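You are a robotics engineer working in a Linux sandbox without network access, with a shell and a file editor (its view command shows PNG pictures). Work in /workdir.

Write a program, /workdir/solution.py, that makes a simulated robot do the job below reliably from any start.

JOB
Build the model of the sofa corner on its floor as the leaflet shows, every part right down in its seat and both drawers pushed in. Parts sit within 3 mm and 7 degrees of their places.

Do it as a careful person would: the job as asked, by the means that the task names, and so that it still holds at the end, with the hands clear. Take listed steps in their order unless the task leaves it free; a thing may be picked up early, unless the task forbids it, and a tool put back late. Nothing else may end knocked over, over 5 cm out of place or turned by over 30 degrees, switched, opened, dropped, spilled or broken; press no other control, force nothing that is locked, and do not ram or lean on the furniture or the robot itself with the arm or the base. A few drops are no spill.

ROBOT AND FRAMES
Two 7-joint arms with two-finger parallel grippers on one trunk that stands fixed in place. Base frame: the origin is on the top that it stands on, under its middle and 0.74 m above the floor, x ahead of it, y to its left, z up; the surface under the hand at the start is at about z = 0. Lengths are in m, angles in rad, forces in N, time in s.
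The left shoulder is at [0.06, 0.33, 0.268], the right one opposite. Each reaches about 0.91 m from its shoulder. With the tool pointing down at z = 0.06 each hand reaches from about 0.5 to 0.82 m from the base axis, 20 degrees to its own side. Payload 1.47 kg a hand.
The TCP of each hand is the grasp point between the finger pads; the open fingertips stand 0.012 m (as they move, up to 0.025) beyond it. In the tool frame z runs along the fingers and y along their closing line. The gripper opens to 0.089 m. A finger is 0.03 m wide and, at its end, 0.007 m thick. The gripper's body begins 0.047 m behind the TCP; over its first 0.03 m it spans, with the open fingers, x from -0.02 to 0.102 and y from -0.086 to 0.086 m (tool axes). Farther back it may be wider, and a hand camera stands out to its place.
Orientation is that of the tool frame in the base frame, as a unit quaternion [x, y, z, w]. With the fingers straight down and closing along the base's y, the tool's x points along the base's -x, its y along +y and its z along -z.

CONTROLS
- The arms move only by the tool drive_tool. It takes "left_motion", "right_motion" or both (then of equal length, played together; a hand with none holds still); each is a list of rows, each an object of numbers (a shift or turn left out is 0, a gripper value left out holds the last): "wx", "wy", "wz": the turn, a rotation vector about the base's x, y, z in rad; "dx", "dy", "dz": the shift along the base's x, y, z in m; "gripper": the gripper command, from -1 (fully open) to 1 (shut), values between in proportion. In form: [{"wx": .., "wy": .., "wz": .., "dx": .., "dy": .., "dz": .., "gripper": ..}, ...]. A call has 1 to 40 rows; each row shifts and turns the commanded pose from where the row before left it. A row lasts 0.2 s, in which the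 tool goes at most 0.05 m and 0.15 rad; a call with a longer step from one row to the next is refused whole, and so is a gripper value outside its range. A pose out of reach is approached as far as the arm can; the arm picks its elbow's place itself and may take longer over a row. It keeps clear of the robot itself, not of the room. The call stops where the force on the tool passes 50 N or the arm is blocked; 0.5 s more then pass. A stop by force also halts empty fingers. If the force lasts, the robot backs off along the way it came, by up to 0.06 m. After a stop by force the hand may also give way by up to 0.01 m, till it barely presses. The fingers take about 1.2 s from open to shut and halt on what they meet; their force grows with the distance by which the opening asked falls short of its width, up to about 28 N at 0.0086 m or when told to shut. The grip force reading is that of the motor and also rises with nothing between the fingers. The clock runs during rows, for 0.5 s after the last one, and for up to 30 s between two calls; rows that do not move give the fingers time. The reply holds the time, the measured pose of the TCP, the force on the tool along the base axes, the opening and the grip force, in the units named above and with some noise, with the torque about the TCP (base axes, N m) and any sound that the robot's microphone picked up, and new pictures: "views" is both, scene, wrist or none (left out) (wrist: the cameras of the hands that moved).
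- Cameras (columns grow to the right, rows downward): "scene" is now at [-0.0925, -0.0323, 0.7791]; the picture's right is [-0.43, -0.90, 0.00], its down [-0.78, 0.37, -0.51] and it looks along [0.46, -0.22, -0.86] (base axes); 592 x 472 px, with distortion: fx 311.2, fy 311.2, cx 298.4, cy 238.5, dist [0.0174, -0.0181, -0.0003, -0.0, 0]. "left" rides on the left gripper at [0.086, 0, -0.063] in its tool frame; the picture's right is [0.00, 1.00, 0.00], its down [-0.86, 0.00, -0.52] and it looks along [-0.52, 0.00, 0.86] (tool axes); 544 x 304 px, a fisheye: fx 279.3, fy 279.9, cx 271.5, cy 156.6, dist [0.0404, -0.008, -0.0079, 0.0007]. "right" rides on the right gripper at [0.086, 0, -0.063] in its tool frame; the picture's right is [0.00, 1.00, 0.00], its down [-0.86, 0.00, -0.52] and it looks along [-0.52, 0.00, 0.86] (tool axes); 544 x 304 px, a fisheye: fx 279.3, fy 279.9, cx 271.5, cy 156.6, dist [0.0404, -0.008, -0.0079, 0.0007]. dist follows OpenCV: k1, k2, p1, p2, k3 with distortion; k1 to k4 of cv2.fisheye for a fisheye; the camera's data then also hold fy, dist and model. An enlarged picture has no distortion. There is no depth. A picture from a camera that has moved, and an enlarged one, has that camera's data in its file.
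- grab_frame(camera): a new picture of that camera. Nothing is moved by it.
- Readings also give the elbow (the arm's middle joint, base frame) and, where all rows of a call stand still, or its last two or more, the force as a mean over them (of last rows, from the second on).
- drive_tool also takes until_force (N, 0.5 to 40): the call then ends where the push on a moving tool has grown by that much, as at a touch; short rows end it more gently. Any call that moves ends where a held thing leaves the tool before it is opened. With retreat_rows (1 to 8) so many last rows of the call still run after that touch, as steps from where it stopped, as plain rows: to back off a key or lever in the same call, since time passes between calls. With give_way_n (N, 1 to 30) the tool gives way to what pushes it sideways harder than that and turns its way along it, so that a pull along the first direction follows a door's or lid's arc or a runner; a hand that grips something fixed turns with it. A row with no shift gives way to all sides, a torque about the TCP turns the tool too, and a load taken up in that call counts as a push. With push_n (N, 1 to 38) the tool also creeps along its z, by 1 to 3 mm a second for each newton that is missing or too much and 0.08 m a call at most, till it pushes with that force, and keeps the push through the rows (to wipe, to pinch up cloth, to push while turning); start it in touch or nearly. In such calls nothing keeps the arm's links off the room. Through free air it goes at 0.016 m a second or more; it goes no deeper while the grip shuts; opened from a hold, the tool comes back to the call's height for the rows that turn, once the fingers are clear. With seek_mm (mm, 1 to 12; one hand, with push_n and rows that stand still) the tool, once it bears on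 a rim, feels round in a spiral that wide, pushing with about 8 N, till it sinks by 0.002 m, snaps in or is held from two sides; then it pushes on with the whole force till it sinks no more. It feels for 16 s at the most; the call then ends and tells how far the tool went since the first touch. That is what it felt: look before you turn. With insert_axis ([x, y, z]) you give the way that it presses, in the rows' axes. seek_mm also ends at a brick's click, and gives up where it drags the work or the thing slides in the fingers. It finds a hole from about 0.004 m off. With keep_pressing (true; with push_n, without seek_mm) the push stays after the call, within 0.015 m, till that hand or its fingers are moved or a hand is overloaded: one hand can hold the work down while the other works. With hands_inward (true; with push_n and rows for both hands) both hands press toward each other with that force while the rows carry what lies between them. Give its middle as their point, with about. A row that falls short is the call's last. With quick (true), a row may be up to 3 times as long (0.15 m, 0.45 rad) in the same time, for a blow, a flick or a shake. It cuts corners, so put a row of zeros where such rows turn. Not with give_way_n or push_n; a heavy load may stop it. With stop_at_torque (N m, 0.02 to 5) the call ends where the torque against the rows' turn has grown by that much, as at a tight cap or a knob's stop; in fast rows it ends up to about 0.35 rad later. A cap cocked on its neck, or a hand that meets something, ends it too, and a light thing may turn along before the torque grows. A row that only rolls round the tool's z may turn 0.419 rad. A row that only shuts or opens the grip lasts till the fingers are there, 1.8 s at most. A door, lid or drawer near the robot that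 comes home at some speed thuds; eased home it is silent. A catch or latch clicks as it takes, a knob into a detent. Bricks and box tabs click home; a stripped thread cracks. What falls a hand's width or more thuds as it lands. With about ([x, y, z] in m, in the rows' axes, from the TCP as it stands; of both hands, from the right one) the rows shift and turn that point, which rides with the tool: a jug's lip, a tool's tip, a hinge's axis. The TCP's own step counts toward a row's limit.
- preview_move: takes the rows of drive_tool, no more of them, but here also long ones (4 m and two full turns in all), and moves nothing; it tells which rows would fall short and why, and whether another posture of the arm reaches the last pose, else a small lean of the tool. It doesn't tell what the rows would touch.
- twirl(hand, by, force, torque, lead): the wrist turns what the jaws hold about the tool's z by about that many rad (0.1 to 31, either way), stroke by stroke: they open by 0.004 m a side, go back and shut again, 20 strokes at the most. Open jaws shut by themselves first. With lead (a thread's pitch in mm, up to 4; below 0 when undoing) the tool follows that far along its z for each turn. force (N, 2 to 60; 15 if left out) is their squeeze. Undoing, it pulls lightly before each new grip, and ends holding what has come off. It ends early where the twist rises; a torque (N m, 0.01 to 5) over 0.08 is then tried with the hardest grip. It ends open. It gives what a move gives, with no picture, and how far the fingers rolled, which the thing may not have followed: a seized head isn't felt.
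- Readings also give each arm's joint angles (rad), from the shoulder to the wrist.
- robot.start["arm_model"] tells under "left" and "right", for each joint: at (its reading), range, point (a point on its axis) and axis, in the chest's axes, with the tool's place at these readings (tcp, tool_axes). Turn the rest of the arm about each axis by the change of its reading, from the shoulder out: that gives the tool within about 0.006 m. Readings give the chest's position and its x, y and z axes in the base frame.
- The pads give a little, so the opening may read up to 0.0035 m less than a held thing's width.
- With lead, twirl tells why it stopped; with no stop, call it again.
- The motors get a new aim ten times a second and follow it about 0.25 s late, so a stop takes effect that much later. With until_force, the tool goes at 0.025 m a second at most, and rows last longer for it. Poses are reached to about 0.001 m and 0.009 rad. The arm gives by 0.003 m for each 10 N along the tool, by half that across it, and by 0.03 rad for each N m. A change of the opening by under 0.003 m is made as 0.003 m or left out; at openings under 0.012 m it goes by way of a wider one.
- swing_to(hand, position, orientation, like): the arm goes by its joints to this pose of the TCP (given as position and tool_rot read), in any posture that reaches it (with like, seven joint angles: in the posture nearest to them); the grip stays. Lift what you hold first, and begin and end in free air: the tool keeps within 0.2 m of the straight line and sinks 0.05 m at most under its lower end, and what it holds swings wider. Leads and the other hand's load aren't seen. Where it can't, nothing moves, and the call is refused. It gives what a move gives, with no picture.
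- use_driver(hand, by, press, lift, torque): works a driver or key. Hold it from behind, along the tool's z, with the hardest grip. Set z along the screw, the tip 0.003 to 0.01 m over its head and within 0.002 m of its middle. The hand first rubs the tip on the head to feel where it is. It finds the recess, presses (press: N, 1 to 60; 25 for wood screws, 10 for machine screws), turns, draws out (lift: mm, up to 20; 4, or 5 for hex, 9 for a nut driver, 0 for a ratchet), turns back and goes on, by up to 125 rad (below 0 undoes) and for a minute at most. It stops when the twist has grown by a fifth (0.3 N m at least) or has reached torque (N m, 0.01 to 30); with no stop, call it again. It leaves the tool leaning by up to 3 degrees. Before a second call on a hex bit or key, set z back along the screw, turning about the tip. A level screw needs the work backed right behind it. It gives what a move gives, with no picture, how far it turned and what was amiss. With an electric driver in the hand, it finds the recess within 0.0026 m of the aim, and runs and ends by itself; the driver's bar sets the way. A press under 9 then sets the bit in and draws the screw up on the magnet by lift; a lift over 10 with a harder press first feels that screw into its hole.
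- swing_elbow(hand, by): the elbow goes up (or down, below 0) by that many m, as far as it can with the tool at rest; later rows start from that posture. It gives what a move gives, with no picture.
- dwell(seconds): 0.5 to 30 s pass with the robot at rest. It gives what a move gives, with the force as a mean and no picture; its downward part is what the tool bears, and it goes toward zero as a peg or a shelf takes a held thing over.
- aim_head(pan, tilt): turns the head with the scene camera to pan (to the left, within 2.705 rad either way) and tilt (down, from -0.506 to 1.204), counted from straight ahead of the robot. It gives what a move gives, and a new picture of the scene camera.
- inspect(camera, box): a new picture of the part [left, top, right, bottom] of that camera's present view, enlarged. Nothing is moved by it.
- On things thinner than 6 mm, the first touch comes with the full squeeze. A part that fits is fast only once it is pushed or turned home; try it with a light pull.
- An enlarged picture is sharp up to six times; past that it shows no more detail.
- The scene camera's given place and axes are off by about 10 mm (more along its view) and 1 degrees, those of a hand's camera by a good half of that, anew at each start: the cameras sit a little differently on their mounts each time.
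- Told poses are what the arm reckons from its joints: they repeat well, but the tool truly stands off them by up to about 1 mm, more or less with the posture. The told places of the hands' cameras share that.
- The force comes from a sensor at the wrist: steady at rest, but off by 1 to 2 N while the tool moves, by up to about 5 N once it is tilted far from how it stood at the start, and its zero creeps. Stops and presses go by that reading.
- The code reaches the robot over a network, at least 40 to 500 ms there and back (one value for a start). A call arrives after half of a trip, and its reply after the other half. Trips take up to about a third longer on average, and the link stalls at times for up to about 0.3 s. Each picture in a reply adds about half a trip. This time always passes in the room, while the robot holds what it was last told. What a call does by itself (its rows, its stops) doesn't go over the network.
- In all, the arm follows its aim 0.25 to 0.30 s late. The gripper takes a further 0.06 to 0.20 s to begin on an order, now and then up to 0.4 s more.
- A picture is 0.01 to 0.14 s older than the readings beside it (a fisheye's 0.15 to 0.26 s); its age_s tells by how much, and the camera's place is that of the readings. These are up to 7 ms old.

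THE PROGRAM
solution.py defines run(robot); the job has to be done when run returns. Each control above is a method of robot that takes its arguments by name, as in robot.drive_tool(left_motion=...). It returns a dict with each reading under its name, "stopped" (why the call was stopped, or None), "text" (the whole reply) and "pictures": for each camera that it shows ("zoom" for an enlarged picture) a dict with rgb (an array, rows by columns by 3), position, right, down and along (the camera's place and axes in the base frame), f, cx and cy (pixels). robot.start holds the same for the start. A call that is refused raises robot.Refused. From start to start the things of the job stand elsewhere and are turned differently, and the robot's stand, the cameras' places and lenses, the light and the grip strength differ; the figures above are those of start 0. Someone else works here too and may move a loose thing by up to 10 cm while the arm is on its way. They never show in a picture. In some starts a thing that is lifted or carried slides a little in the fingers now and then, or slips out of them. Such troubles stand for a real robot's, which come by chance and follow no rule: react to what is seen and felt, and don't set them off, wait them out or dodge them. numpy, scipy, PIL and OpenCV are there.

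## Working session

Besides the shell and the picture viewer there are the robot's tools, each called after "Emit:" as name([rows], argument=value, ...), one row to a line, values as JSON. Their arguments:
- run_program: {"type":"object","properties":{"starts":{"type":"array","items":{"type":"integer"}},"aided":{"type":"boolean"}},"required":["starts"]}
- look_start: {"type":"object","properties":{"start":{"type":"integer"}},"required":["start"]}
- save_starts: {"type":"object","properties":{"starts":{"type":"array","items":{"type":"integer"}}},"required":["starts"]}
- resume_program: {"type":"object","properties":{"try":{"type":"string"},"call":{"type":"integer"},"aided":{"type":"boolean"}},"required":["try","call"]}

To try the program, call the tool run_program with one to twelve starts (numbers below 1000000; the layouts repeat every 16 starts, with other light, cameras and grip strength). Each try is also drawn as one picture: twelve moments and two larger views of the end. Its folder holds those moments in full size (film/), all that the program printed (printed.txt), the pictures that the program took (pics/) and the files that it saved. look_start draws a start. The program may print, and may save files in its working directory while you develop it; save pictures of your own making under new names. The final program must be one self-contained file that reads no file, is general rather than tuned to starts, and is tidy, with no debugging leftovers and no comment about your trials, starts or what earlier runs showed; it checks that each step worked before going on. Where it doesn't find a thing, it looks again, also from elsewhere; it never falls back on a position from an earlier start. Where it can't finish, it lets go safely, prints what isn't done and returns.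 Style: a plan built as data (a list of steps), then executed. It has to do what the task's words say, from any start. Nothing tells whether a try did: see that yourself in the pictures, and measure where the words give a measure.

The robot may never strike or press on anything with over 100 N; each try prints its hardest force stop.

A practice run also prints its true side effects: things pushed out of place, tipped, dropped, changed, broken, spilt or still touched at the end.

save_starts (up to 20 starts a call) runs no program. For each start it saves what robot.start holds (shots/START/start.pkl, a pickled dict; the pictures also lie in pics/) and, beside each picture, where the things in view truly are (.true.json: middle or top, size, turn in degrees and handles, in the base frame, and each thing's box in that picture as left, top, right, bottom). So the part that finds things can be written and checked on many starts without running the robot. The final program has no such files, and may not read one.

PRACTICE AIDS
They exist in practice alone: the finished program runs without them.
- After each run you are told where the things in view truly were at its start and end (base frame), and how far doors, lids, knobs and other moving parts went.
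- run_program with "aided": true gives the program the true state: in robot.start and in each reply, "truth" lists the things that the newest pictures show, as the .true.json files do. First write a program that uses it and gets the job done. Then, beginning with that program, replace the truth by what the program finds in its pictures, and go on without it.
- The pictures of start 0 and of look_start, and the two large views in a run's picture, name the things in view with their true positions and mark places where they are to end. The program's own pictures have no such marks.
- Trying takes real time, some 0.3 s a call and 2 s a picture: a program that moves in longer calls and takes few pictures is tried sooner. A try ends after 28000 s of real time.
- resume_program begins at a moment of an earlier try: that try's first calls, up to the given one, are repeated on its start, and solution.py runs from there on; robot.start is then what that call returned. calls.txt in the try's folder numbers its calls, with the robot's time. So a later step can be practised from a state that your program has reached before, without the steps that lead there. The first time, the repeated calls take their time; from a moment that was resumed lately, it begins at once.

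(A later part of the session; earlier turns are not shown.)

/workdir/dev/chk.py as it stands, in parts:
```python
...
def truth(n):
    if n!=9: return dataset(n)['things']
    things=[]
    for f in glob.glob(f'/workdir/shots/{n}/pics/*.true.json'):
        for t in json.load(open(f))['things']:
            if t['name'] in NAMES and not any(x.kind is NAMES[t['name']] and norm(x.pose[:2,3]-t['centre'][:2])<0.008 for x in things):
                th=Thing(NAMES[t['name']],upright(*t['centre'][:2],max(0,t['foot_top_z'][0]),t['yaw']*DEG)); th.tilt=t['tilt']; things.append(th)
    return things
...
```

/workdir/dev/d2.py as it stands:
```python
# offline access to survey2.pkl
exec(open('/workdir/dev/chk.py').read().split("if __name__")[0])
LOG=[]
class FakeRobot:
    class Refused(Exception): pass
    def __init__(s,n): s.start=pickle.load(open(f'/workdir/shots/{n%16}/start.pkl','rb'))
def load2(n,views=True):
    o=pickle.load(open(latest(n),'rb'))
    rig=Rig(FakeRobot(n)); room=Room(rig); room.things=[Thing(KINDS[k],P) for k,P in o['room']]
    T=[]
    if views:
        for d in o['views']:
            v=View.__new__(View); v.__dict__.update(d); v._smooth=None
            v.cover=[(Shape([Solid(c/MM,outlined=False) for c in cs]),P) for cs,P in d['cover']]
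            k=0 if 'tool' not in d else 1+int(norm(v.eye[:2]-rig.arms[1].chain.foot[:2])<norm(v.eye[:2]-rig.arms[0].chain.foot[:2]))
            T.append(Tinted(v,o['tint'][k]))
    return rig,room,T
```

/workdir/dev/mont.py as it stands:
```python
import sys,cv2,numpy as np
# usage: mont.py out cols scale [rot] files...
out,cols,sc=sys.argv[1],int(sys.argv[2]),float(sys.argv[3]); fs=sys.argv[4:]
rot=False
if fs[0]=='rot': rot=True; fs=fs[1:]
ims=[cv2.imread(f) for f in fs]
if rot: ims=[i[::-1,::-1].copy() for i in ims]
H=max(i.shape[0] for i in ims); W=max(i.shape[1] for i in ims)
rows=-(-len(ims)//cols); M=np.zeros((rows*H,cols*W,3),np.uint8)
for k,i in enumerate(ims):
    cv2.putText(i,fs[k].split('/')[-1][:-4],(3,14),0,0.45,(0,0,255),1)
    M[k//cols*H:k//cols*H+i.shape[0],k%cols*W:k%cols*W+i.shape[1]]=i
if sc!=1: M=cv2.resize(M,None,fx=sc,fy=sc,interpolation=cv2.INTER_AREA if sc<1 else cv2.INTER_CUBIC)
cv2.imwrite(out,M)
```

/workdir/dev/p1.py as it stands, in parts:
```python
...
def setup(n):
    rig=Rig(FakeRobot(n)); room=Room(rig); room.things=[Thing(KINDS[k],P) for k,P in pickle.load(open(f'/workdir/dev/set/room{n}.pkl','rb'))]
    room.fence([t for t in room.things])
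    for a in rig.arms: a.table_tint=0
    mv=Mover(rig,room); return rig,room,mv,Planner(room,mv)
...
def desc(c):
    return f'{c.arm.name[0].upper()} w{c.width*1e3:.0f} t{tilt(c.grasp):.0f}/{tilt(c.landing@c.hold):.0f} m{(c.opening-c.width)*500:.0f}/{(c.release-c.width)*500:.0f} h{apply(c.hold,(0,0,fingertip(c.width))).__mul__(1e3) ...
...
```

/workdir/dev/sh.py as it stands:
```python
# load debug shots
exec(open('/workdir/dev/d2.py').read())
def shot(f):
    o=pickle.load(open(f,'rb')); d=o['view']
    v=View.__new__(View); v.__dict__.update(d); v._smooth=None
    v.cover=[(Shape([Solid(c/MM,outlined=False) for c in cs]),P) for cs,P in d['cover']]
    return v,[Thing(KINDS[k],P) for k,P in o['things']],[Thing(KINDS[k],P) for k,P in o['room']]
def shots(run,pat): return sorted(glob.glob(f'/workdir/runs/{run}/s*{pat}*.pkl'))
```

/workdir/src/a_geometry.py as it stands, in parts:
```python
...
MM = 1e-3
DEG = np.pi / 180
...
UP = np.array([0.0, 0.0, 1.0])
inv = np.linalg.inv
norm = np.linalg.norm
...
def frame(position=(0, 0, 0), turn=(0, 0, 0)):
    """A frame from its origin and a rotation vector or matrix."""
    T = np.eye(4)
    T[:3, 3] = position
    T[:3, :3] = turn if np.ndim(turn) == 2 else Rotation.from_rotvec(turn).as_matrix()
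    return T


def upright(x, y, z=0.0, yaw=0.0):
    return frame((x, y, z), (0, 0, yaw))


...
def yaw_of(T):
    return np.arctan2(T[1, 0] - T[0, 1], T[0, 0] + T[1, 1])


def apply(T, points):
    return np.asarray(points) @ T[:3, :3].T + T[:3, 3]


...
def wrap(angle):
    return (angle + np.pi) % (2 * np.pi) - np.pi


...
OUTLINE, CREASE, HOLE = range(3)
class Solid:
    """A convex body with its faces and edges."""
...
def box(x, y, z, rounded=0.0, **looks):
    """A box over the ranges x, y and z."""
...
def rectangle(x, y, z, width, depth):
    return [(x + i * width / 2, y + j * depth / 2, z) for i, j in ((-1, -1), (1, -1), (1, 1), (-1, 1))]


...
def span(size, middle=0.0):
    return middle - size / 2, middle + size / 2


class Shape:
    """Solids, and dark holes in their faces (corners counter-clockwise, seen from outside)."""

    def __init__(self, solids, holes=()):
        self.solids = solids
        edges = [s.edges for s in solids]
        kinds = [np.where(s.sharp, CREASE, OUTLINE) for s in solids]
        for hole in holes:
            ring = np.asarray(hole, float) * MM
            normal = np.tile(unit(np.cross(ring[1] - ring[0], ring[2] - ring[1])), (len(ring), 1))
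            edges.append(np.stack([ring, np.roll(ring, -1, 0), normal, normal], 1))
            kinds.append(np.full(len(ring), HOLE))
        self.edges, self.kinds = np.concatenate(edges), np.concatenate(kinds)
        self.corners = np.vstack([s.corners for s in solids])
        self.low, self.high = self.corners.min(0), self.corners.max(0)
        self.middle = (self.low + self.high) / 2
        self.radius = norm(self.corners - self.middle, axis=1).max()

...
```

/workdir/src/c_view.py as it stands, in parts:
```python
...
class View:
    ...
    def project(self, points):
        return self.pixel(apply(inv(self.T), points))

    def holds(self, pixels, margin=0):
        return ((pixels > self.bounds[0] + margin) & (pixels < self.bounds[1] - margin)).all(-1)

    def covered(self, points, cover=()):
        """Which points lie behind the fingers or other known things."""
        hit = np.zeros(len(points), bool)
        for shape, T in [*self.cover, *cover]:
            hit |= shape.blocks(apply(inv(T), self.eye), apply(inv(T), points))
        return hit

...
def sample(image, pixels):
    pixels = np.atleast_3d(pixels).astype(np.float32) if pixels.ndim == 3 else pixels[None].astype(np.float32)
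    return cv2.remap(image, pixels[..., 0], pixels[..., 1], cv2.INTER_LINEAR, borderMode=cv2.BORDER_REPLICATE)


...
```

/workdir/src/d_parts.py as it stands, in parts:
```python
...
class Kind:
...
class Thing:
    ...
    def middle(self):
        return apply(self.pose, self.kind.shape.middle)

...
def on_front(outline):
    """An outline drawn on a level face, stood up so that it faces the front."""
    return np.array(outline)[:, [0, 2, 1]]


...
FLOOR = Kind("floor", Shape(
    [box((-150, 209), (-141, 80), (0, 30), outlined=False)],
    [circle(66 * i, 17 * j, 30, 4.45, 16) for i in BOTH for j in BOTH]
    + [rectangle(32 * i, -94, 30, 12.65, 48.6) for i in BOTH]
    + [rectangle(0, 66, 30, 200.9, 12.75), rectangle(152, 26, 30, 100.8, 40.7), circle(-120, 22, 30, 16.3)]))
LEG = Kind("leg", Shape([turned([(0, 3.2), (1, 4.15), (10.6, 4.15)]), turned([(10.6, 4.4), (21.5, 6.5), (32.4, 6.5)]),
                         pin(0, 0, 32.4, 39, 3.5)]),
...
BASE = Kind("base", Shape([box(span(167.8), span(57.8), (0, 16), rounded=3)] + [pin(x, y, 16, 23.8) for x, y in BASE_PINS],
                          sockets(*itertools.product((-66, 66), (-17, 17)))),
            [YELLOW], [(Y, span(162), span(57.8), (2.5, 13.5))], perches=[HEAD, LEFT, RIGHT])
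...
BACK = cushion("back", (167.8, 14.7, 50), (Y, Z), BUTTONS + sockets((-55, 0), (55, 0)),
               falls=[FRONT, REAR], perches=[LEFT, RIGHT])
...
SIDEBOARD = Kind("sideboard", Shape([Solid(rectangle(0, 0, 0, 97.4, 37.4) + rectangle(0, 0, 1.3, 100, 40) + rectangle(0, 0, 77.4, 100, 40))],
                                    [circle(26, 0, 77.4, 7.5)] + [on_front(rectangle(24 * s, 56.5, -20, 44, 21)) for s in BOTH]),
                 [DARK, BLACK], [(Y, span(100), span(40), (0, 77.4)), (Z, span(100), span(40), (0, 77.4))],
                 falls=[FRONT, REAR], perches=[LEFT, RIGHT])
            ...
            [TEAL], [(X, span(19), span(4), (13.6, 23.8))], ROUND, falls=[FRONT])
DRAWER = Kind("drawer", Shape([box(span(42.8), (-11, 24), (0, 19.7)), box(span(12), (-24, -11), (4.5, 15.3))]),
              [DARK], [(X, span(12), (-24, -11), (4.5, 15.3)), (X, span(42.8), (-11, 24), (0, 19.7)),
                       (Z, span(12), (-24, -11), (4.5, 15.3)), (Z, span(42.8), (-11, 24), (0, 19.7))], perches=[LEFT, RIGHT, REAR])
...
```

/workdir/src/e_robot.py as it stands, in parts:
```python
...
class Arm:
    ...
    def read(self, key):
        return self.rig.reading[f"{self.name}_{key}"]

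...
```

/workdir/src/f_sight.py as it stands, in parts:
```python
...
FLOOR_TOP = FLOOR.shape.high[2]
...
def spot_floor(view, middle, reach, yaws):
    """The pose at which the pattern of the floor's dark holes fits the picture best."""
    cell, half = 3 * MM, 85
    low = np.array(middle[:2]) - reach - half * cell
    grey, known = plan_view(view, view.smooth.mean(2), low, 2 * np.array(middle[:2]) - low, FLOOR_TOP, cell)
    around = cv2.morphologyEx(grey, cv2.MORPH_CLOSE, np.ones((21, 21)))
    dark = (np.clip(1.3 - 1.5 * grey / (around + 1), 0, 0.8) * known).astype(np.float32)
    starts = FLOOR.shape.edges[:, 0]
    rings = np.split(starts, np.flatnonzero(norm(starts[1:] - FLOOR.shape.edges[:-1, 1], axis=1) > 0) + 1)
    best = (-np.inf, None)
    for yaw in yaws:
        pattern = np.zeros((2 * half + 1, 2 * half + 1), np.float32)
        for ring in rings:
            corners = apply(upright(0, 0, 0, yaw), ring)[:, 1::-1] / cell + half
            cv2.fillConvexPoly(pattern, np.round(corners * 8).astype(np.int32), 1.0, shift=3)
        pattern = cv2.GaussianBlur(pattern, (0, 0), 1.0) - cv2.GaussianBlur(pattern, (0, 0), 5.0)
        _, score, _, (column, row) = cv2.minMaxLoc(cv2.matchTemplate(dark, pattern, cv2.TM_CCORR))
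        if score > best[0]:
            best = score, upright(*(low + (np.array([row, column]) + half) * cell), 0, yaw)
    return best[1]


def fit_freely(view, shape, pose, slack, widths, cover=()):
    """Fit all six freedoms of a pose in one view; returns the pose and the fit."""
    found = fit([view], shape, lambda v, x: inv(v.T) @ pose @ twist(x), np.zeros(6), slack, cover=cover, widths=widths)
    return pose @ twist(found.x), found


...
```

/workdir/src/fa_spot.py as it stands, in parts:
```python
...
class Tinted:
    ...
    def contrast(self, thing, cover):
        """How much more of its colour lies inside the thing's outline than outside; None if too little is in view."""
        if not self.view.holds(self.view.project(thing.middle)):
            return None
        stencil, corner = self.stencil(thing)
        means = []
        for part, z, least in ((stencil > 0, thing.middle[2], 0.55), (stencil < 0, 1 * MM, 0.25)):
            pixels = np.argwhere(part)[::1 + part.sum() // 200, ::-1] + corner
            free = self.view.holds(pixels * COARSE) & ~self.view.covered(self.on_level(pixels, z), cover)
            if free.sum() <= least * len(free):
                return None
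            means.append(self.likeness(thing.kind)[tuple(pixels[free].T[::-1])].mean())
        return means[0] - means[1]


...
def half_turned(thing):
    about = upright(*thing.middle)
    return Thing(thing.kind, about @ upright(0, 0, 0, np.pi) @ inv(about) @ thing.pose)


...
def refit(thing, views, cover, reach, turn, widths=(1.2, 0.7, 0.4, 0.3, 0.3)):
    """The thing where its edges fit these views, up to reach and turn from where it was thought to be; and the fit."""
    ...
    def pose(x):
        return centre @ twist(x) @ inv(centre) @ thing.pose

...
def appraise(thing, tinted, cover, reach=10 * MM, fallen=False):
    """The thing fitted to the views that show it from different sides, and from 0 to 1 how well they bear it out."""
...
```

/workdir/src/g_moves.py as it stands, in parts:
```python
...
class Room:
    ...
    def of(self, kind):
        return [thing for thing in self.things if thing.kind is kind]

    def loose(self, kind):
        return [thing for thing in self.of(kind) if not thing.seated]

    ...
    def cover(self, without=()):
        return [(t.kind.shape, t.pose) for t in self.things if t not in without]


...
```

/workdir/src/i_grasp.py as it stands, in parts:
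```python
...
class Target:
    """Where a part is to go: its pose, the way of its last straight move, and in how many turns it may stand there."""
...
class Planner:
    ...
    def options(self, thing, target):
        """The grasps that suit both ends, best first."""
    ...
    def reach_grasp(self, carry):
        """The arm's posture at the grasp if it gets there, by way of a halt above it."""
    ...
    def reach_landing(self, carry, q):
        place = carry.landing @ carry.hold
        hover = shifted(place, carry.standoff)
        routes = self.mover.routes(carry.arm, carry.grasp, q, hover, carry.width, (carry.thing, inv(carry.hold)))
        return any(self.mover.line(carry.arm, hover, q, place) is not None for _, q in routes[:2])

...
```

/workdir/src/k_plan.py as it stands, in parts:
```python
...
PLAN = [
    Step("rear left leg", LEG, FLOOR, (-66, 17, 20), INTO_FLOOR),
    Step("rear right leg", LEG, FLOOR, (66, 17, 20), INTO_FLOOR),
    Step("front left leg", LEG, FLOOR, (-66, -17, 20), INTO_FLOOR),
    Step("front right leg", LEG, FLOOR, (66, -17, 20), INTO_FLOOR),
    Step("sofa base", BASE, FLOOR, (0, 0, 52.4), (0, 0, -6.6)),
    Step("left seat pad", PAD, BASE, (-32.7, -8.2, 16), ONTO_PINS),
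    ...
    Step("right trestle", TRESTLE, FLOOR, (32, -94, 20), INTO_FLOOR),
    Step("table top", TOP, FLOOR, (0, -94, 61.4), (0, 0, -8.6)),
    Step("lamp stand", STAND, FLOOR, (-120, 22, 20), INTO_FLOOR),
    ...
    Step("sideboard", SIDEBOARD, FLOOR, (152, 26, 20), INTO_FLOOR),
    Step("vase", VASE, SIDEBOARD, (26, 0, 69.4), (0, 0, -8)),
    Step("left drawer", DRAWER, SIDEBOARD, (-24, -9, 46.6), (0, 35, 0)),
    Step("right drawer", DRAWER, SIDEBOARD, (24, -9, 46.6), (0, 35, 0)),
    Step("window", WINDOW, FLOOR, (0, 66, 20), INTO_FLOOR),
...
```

View /workdir/pics/m.png

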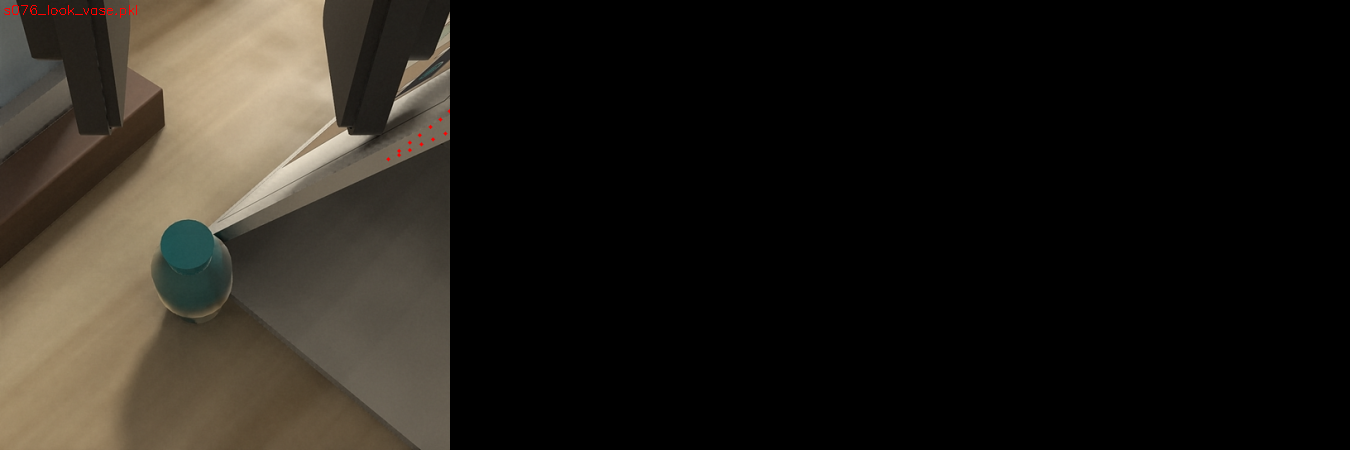

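```bash
cd /workdir && awk '/== front left leg/{p=1} p' runs/021_start2/log.txt | cut -c1-150 | grep -v "^floor\|neighbour" | head -50; echo; grep -v "^floor\|^held\|^carrier" runs/021_start4/log.txt | awk '/== rear left leg/{p=1} p' | cut -c1-150 | grep -B3 -A4 "TROUBLE" | head -70
```

```text
== front left leg t 261.20 256
carry R from [326. 183.  20.] w13 t-0/-0 m9/9 h[0, 0, 18] so18
look leg [-0.99  0.62  0.  ] 0.00 0.89 1.00
grip 12.90 13.00 [ 0.04 -0.7   0.  ] 0.00 0.90 0.65
TROUBLE the leg slipped out of the fingers
in seat 0.00 [0. 0. 0. 0. 0. 0.]
== front left leg t 452.40 367
carry R from [387. 183.  20.] w13 t-0/-0 m9/9 h[0, 0, 18] so18
look leg [ 0.07 -0.54  0.  ] 0.00 0.93 1.00
grip 12.90 13.00 [ 0.   -0.01 -0.  ] 0.00 0.93 0.66
held leg still [ 0.03 -0.09  0.06  0.51 -0.41  0.03] 0.88 moved [  0.    -0.04   0.37   1.86 -10.64   0.07] 0.96
insert True short 2.65 off [ 0.53  0.15  2.65  3.57 -1.96  2.17] [-0.3  0.1  1.3]
held leg still [-0.01 -0.08  0.02  0.61 -0.71 -0.03] 0.88 moved [  0.01  -0.     0.25   2.19 -11.75  -0.  ] 0.91
insert True short 2.80 off [ 0.71  0.51  2.8  -3.77  0.77 -4.24] [ 0.2 -0.2  1. ]
held leg still [ 0.    0.02  0.04  0.54 -0.68 -0.02] 0.89 moved [  0.     0.07   0.23   1.77 -10.12  -0.02] 0.93
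insert True short 3.10 off [-0.37  0.16  3.1   0.86 -4.53  5.79] [0.1 0.  1.4]
seek [  1.23   1.16  -0.    10.99  -8.61 -44.17] time_s: 523.1
left_position: [0.1361, 0.7734, 0.3333]
left_tool_rot: [0.765, 0.644, 0.001, -0.001]
left_ft_force: [-0.5, 0.0, 0.9]
left_mean force: [-0.47, -0.01, 0.75]
left_ft_torque: [0.0, -0.07, 0.01]
left_finger_gap: 0.0889
left_grip_force: 0.0
left_joint angles: [-1.391, -0.101, -0.009, 1.852, 
after [-0.64 -0.08 -0.25 -1.29  0.12 -0.  ] 0.87 0.75
== front right leg t 527.00 394
== front right leg t 666.50 491
== front right leg t 826.00 590
== front right leg t 982.30 690
== front right leg t 1141.80 784
== front right leg t 1297.10 877
== front right leg t 1460.20 975
== front right leg t 1623.40 1071
== front right leg t 1779.60 1162
found leg [ 224.38 -435.73   29.83] [-0.02  1.    0.04] 83.70 ([0.29, 0.55, 0.39, 0.0, -0.0], 0.63)
== front right leg t 1936.60 1256
TROUBLE the leg can't be taken as it was seen
found leg [ 397.67 -573.48   36.23] [-0.    0.99  0.11] -161.48 ([0.27], 0.68)
== front right leg t 1988.10 1275
detour R from [ 398. -573.   36.] w13 t8/8 m5/9 h[0, 0, 19] so10
look leg [9.03 0.51 0.  ] -6.20 0.35 0.92
TROUBLE the leg is not where it was seen
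found leg [ 249.68 -437.88   36.23] [-0.    0.99  0.11] 81.78 ([0.34], 0.74)
== front right leg t 2047.80 1305
detour R from [ 250. -438.   36.] w13 t-23/60 m9/9 h[0, -3, 19] so10
look leg [-5.77 -3.52  0.  ] -6.83 0.39 1.00
TROUBLE the leg is not where it was seen
found leg [ 402.37 -620.27   36.23] [-0.    0.99  0.11] 2.18 ([0.29], 0.65)

look leg [ 0.6  -0.21  0.  ] 0.00 0.84 1.00
grip 12.90 13.00 [ 0.1   0.16 -0.06] 0.00 0.74 0.68
set down [ 0.58 -0.5   0.07  1.31 -1.16  1.41]
TROUBLE the left hand can't deliver the leg that way
== rear left leg t 264.10 264
carry L from [163. 322.  19.] w13 t-30/-30 m9/9 h[0, -6, 25] so18
look leg [ 2.52 -0.65  0.  ] 0.00 0.84 1.00
grip 13.20 13.00 [ 0.28 -0.25 -0.16] 0.00 0.75 0.69
--
carry L from [319. 352.  12.] w58 t0/0 m9/9 h[0, 0, 3] so15
look base [-0.19 -0.76  0.  ] 0.25 0.97 1.00
grip 58.10 57.80 [-0.11 -0.48 -0.  ] 0.24 0.91 0.54
TROUBLE the base slipped out of the fingers
neighbour leg rack 0.49
found base [318.19 350.47  11.9 ] [0. 0. 1.] -102.63 ([0.85, 0.82, 0.82], 0.96)
== sofa base t 482.60 364
carry L from [318. 350.  12.] w58 t0/0 m9/9 h[0, 0, 3] so15
--
== right seat pad t 562.10 390
carry R from [133. 205.   7.] w41 t15/15 m9/9 h[8, 0, 8] so20
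look pad [-1.24 -1.03  0.  ] 0.08 0.99 1.00
TROUBLE the right hand can't take the pad that way
== right seat pad t 577.20 395
carry R from [132. 204.   7.] w41 t-15/-15 m9/9 h[8, 0, 8] so20
look pad [-0.2   0.39 -0.  ] -0.06 0.99 1.00
TROUBLE the right hand can't take the pad that way
== right seat pad t 591.50 401
carry R from [132. 204.   7.] w41 t-30/-30 m9/9 h[11, 0, 11] so20
look pad [ 0.07 -0.13 -0.  ] -0.05 0.99 1.00
grip 40.90 40.80 [-0.17 -0.55  0.1 ] -0.01 0.95 0.87
--
== sofa back t 623.70 414
carry L from [509. 453.  25.] w15 t0/0 m9/9 h[0, 0, 29] so20
look back [-0.68 -0.33  0.  ] -179.79 0.99 1.00
TROUBLE the back needs another grasp
== sofa back t 639.20 419
carry L from [509. 453.  25.] w15 t0/0 m9/9 h[0, 0, 29] so20
look back [0.11 0.09 0.  ] 179.92 0.99 1.00
TROUBLE the back needs another grasp
== sofa back t 649.60 422
carry L from [509. 453.  25.] w15 t0/0 m9/9 h[0, 0, 29] so20
look back [-0.12  0.23  0.  ] -179.93 0.99 1.00
TROUBLE the back needs another grasp
== sofa back t 661.30 426
carry L from [509. 453.  25.] w15 t0/0 m9/9 h[0, 0, 29] so20
look back [ 0.05 -0.16 -0.  ] 179.95 0.99 1.00
TROUBLE the back needs another grasp
== sofa back t 671.40 429
carry L from [509. 453.  25.] w15 t0/0 m9/9 h[0, 0, 29] so20
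look back [ 0.03  0.25 -0.  ] -179.96 0.99 1.00
TROUBLE the back needs another grasp
== sofa back t 681.60 432
carry L from [509. 453.  25.] w15 t0/0 m9/9 h[0, 0, 29] so20
look back [ 0.01 -0.4   0.  ] 179.97 0.99 1.00
TROUBLE the back needs another grasp
== sofa back t 691.80 435
carry L from [509. 453.  25.] w15 t0/0 m9/9 h[0, 0, 29] so20
look back [0.06 0.43 0.  ] -179.95 0.99 1.00
TROUBLE the back needs another grasp
== sofa back t 702.00 439
carry L from [509. 453.  25.] w15 t0/0 m9/9 h[0, 0, 29] so20
look back [ 0.1  -0.31  0.  ] 179.94 0.99 1.00
TROUBLE the back needs another grasp
== sofa back t 712.10 442
carry L from [509. 453.  25.] w15 t0/0 m9/9 h[0, 0, 29] so20
look back [-0.36  0.33  0.  ] -179.96 0.99 1.00
TROUBLE the back needs another grasp
== sofa back t 722.70 446
carry L from [509. 453.  25.] w15 t0/0 m9/9 h[0, 0, 29] so20
look back [ 0.38 -0.38 -0.  ] 179.96 0.99 1.00
```

```bash
cd /workdir && ls runs/021_start2/*again*.jpg | head -4; rm -f pics/m.png; python dev/mont.py pics/m.png 3 1 $(ls runs/021_start2/*again*.jpg | head -3)
```

```text
runs/021_start2/s012_again_leg.jpg
runs/021_start2/s013_again_leg.jpg
runs/021_start2/s014_again_leg.jpg
runs/021_start2/s021_again_leg.jpg
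```

View /workdir/pics/m.png

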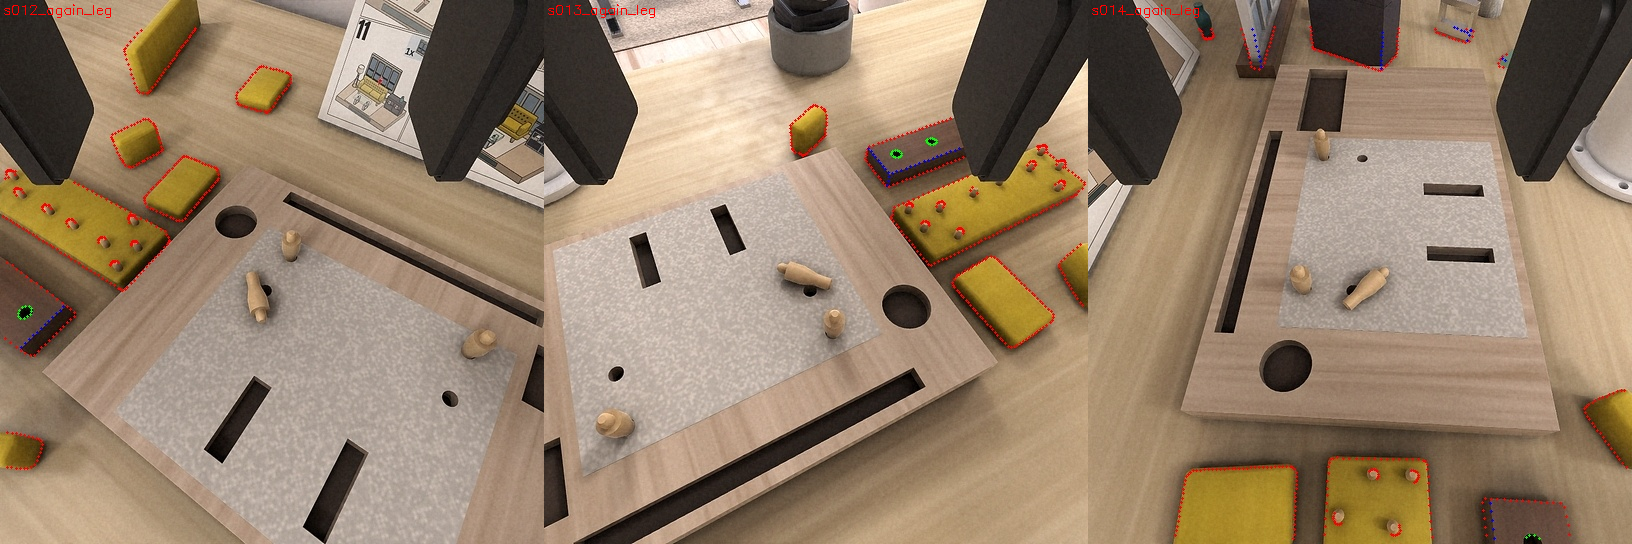

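```bash
cd /workdir && cat > dev/q4.py <<'EOF'
exec(open('/workdir/dev/sh.py').read())
from scipy.ndimage import gaussian_filter1d
edges={'left':(0,-150,(-130,70)),'right':(0,209,(-130,70)),'front':(1,-141,(-140,200)),'rear':(1,80,(-140,200)),
       'rugL':(0,-95,(-120,30)),'rugR':(0,95,(-120,30)),'rugF':(1,-132,(-80,80)),'rugB':(1,42,(-80,80))}
res={k:[] for k in edges}
for f in shots('021_start2','again')[:12]+shots('021_start2','after_leg')+shots('021_start0','after_leg')+shots('021_start9','after_leg')+shots('021_start9','again')[:6]:
    v,th,room=shot(f); fl=[t for t in room if t.kind is FLOOR][0]
    P,r=fit_freely(v,FLOOR.shape,fl.pose,[0.003]*3+[0.006]*3,(1.5,1,0.7,0.5,0.4,0.3))
    if r.match<0.8 or r.seen<0.5: continue
    for k,(ax,c,(lo,hi)) in edges.items():
        o=np.arange(-14,14,0.1); s=np.arange(lo,hi,1.0)
        pts=np.zeros((len(s),len(o),3)); pts[...,ax]=c+o; pts[...,1-ax]=s[:,None]; pts[...,2]=30
        W=apply(P,pts*MM); px=v.project(W); ok=v.holds(px,2).all(1)&~v.covered(W[:,140])
        if ok.sum()<40: continue
        col=sample(v.smooth,px[ok]); g=np.log(col+10); g=np.median(g,0); d=gaussian_filter1d(g,2,axis=0,order=1)
        m=np.hypot(d.mean(1),4*norm(d-d.mean(1,keepdims=True),axis=1)); res[k].append(c+o[m.argmax()])
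for k,x in res.items(): print(k,np.median(x).round(2),np.sort(x).round(1))
EOF
python dev/q4.py
```

```text
left -156.2 [-163.5 -158.1 -156.2 -150.1 -149.8]
right 210.2 [209.6 210.1 210.2 210.2 210.3]
front -132.1 [-142.3 -140.1 -139.8 -132.5 -132.2 -132.  -132.  -132.  -131.9 -131.6]
rear 72.3 [68.1 71.7 71.9 72.  72.2 72.3 72.3 72.3 72.3 72.4 79.7 80. ]
rugL -95.0 [-95.7 -95.2 -95.2 -95.  -95.  -95.  -94.4 -82.9]
rugR 92.15 [ 91.1  91.1  91.5  91.7  92.1  92.2  92.3  92.3  93.3 101.5]
rugF -132.3 [-142.8 -140.1 -132.5 -132.5 -132.3 -132.3 -132.  -132.  -131.8 -131.8]
rugB 32.2 [31.8 31.8 31.8 31.9 31.9 32.1 32.3 32.3 32.3 32.6 33.2 52.3]
```

```bash
cd /workdir && cat > dev/q4.py <<'EOF'
exec(open('/workdir/dev/sh.py').read())
from scipy.ndimage import gaussian_filter1d
edges={'left':(0,-150,(-130,70)),'right':(0,210,(-130,70)),'front':(1,-140,(-140,200)),'rear':(1,80,(-140,200)),
       'rugL':(0,-95,(-120,25)),'rugR':(0,92,(-120,25)),'rugF':(1,-132,(-80,80)),'rugB':(1,32,(-50,50))}
res={k:[] for k in edges}
fs=[]
for r in ('021_start2','021_start0','021_start9','021_start4'): fs+=shots(r,'again')[:9]+shots(r,'_leg')[:16]+shots(r,'_base')+shots(r,'_pad')
for f in sorted(set(fs)):
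    v,th,room=shot(f); fl=[t for t in room if t.kind is FLOOR][0]
    cov=[(t.kind.shape,t.pose) for t in room if t is not fl]
    P,r=fit_freely(v,FLOOR.shape,fl.pose,[0.002]*3+[0.004]*3,(1.5,1,0.7,0.5,0.4,0.3),cov)
    if r.match<0.85 or r.seen<0.4: continue
    eye=apply(inv(P),v.eye)*1e3
    for k,(ax,c,(lo,hi)) in edges.items():
        o=np.arange(-2.5,2.5,0.05); s=np.arange(lo,hi,1.0)
        pts=np.zeros((len(s),len(o),3)); pts[...,ax]=c+o; pts[...,1-ax]=s[:,None]; pts[...,2]=30
        W=apply(P,pts*MM); px=v.project(W); ok=v.holds(px,2).all(1)&~v.covered(W[:,50]+0.001*UP,cov)
        if ok.sum()<40: continue
        col=sample(v.smooth,px[ok]); g=np.log(col+10); g=np.mean(g,0); d=gaussian_filter1d(g,3,axis=0,order=1)
        m=np.hypot(d.mean(1),4*norm(d-d.mean(1,keepdims=True),axis=1)); res[k].append((c+o[m.argmax()],(eye[ax]-c)/(eye[2]-30),m.max()*20))
for k,x in res.items():
    x=np.array(x); print(k,len(x),np.percentile(x[:,0],[10,25,50,75,90]).round(2),'strength',np.median(x[:,2]).round(3),'slope vs view',np.polyfit(x[:,1],x[:,0],1).round(2))
EOF
python dev/q4.py
```

```text
left 26 [-150.95 -150.79 -150.07 -149.76 -149.6 ] strength 0.355 slope vs view [  -0.16 -149.99]
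right 12 [208.54 209.46 210.12 210.34 211.04] strength 0.134 slope vs view [ -0.07 209.87]
front 38 [-140.28 -139.9  -139.73 -139.52 -139.04] strength 0.089 slope vs view [   0.33 -140.17]
rear 42 [79.85 79.9  80.   80.1  80.15] strength 0.65 slope vs view [ 0.02 80.05]
rugL 28 [-95.33 -95.18 -95.05 -94.94 -94.85] strength 0.153 slope vs view [ -0.36 -94.91]
rugR 24 [91.72 92.04 92.28 92.41 92.6 ] strength 0.278 slope vs view [-0.44 92.1 ]
rugF 32 [-132.34 -132.25 -132.1  -132.   -131.81] strength 0.148 slope vs view [  -0.01 -132.11]
rugB 30 [31.64 31.7  31.8  32.   32.26] strength 0.401 slope vs view [-0.56 32.09]
```

```bash
cd /workdir && python - <<'EOF'
def sub(f,a,b,c=1):
    s=open(f).read(); assert s.count(a)>=1,(f,a); open(f,'w').write(s.replace(a,b,c))
P='src/a_geometry.py'
sub(P,'''    """Solids, and dark holes in their faces (corners counter-clockwise, seen from outside)."""

    def __init__(self, solids, holes=()):
        self.solids = solids
''','''    """Solids, with dark holes and other outlines on their faces (corners counter-clockwise, seen from outside)."""

    def __init__(self, solids, holes=(), marks=()):
        self.solids, self.holes = solids, holes
''')
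sub(P,'''        for hole in holes:
            ring = np.asarray(hole, float) * MM
''','''        for outline, kind in [(hole, HOLE) for hole in holes] + [(mark, CREASE) for mark in marks]:
            ring = np.asarray(outline, float) * MM
''')
sub(P,"kinds.append(np.full(len(ring), HOLE))","kinds.append(np.full(len(ring), kind))")
P='src/d_parts.py'
sub(P,"box((-150, 209), (-141, 80), (0, 30), outlined=False)","box((-150, 210), (-140, 80), (0, 30), outlined=False)")
sub(P,'''LEG = Kind(''','''LANDMARKS = Shape(FLOOR.shape.solids, FLOOR.shape.holes, [rectangle(30, -30, 30, 360, 220), rectangle(-1.4, -50, 30.4, 187, 164.2)])
LEG = Kind(''')
sub(P,'''Shape([box(span(42.8), (-11, 24), (0, 19.7)), box(span(12), (-24, -11), (4.5, 15.3))]),''','''Shape([Solid([corner for y, less in ((-11, 0), (22, 0), (24, 4))
                                      for corner in on_front(rectangle(0, 9.85, y, 42.8 - less, 19.7 - less))]),
                               box(span(12), (-24, -11), (4.5, 15.3))]),''')
P='src/f_sight.py'
sub(P,'''    starts = FLOOR.shape.edges[:, 0]
    rings = np.split(starts, np.flatnonzero(norm(starts[1:] - FLOOR.shape.edges[:-1, 1], axis=1) > 0) + 1)
''','')
sub(P,'''        for ring in rings:
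            corners = apply(upright(0, 0, 0, yaw), ring)[:, 1::-1] / cell + half''','''        for hole in FLOOR.shape.holes:
            corners = apply(upright(0, 0, 0, yaw), hole)[:, 1::-1] * MM / cell + half''')
P='src/fa_spot.py'
sub(P,'''        means = []
        for part, z, least in ((stencil > 0, thing.middle[2], 0.55), (stencil < 0, 1 * MM, 0.25)):''','''        means, ground = [], FLOOR_TOP if thing.corners[:, 2].min() > FLOOR_TOP / 2 else 0.0
        for part, z, least in ((stencil > 0, thing.middle[2], 0.55), (stencil < 0, ground + 1 * MM, 0.25)):''')
P='src/k_plan.py'
sub(P,"(0, 0, 52.4)","(0, 0, 52)"); sub(P,"(0, -94, 61.4)","(0, -94, 62)"); sub(P,"(26, 0, 69.4), (0, 0, -8)","(26, 0, 70.4), (0, 0, -7)")
sub(P,"(-24, -9, 46.6), (0, 35, 0)","(-24, -8, 46.6), (0, 36, 0)"); sub(P,"(24, -9, 46.6), (0, 35, 0)","(24, -8, 46.6), (0, 36, 0)")
EOF
cat > dev/q5.py <<'EOF'
exec(open('/workdir/dev/sh.py').read())
for f in shots('021_start9','look_drawer')[:8]:
    v,th,room=shot(f); t=th[0]; cov=[(x.kind.shape,x.pose) for x in room if norm(x.middle-t.middle)>0.01]
    t2,r=refit(t,[v],cov,3*MM,3*DEG); print(round(r.match,2),end=' ')
print()
for n in map(int,sys.argv[1:]):
    rig,room,T=load2(n); room.things=[Thing(KINDS[k],P) for k,P in pickle.load(open(f'/workdir/dev/set/room{n}.pkl','rb'))]
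    tr=truth(n); out=[]
    for t in room.things:
        if t.kind in (BACK,DRAWER,BASE,SIDEBOARD):
            cov=room.cover([t]); m,t2=appraise(t,T,cov)
            a=refit(t2,t2.views,cov,3*MM,2*DEG,(2,1.3,1))[1]; b=refit(half_turned(t2),t2.views,cov,3*MM,2*DEG,(2,1.3,1))[1]
            c=[x for x in tr if x.kind is t.kind and norm(x.pose[:2,3]-t2.middle[:2])<0.02]
            out.append(f'{t.kind.name} {(a.evidence-b.evidence)*1e3:.0f} {"?" if not c else round(abs(wrap(yaw_of(t2.pose)-yaw_of(c[0].pose)))/DEG)}')
    print(n,out,flush=True)
EOF
python dev/q5.py 0 1 2 3 4 5 6 7 > /tmp/a.txt & python dev/q5.py 8 9 10 11 12 13 14 15 > /tmp/b.txt; wait; cat /tmp/a.txt /tmp/b.txt; python dev/p1.py v 9 | grep "drawer\|window\|vase"
```

```text
0.91 0.95 0.93 0.93 0.81 0.9 0.91 0.84 
0 ['base 628 1', 'back 429 0', 'sideboard 1039 1', 'drawer 369 ?', 'drawer 871 ?']
1 ['base 585 0', 'back 379 1', 'sideboard 771 1', 'drawer 755 1', 'drawer 607 0']
2 ['base 654 0', 'back 297 0', 'sideboard 1029 0', 'drawer 531 ?', 'drawer 463 ?']
3 ['base 309 0', 'back 312 0', 'sideboard 721 0', 'drawer 1050 ?', 'drawer 754 ?']
4 ['base 192 0', 'back 123 0', 'sideboard 900 0', 'drawer 830 ?', 'drawer 794 ?']
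5 ['base 529 0', 'back 441 1', 'sideboard 846 0', 'drawer 523 1', 'drawer 451 ?']
6 ['base 560 0', 'back 435 0', 'sideboard 756 1', 'drawer 429 ?', 'drawer 603 ?']
7 ['base 514 0', 'back 262 0', 'sideboard 900 0', 'drawer 737 ?', 'drawer 801 ?']
0.91 0.95 0.93 0.93 0.81 0.9 0.91 0.84 
8 ['base 674 1', 'back 67 0', 'sideboard 1066 0', 'drawer 720 ?', 'drawer 345 ?']
9 ['base 670 0', 'back 316 1', 'sideboard 893 0', 'drawer 376 0', 'drawer 671 ?']
10 ['base 683 0', 'back 456 0', 'sideboard 494 1', 'drawer 761 1', 'drawer 635 ?']
11 ['base 591 0', 'back 391 0', 'sideboard 871 0', 'drawer 859 ?', 'drawer 1031 ?']
12 ['base 743 0', 'back 94 1', 'sideboard 1017 0', 'drawer 978 ?', 'drawer 535 ?']
13 ['base 567 1', 'back 218 0', 'sideboard 770 1', 'drawer 711 ?', 'drawer 967 1']
14 ['base 514 0', 'back 123 1', 'sideboard 979 0', 'drawer 663 ?', 'drawer 532 ?']
15 ['base 436 0', 'back 35 0', 'sideboard 635 1', 'drawer 585 ?', 'drawer 790 ?']
   9 vase R w19 t-0/-0 m9/9 h[0, 0, 14] so15 2.0s
   9 left drawer R w12 t-0/-0 m9/9 h[0, -34, 5] so44 2.0s
   9 right drawer R w12 t-0/-0 m9/9 h[0, -34, 5] so44 0.6s
   9 window R w12 t-0/-0 m9/9 h[0, 0, 121] so18 0.7s
```

```bash
cd /workdir && cat > dev/q6.py <<'EOF'
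src=open('/workdir/dev/p1.py').read().split("if __name__")[0]; exec(src)
def upto(n,name):
    rig,room,mv,pl=setup(n)
    for st in PLAN:
        car=room.of(st.carrier)[0]
        tg=Target(car.pose@frame(np.array(st.seat)*MM),st.kind.turns,car.pose[:3,:3]@np.array(st.travel)*MM)
        if st.name==name: return rig,room,mv,pl,st,tg
        t=room.loose(st.kind)[0]; t.pose=tg.pose; t.seated=True
if __name__=='__main__':
    rig,room,mv,pl,st,tg=upto(int(sys.argv[1]),sys.argv[2])
    for th in room.loose(st.kind):
        print(th.middle*1e3,yaw_of(th.pose)/DEG)
        for c in itertools.islice(pl.options(th,tg),10):
            q=pl.reach_grasp(c); print('  ',desc(c),'camdir',(c.landing@c.hold)[:3,0].round(1),q is not None,q is not None and pl.reach_landing(c,q))
EOF
python dev/q6.py 9 "left drawer"; python dev/q6.py 4 "right drawer"
```

```text
[ 570.54 -603.24    9.85] 31.232921816893118
   R w12 t-0/-0 m9/9 h[0, -34, 5] so44 camdir [ 1. -0. -0.] True True
[ 387.76 -676.48    9.85] -96.23211936994328
[ 391.09 -259.52    9.85] -113.93280506582914
   R w12 t-0/-0 m9/9 h[0, -34, 5] so44 camdir [-1.  0. -0.] True True
   L w12 t-0/-0 m9/9 h[0, -34, 5] so44 camdir [-1.  0. -0.] True True
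   R w12 t-0/-0 m9/9 h[0, -34, 5] so44 camdir [ 1. -0. -0.] True True
   L w12 t-0/-0 m9/9 h[0, -34, 5] so44 camdir [ 1. -0. -0.] True True
```

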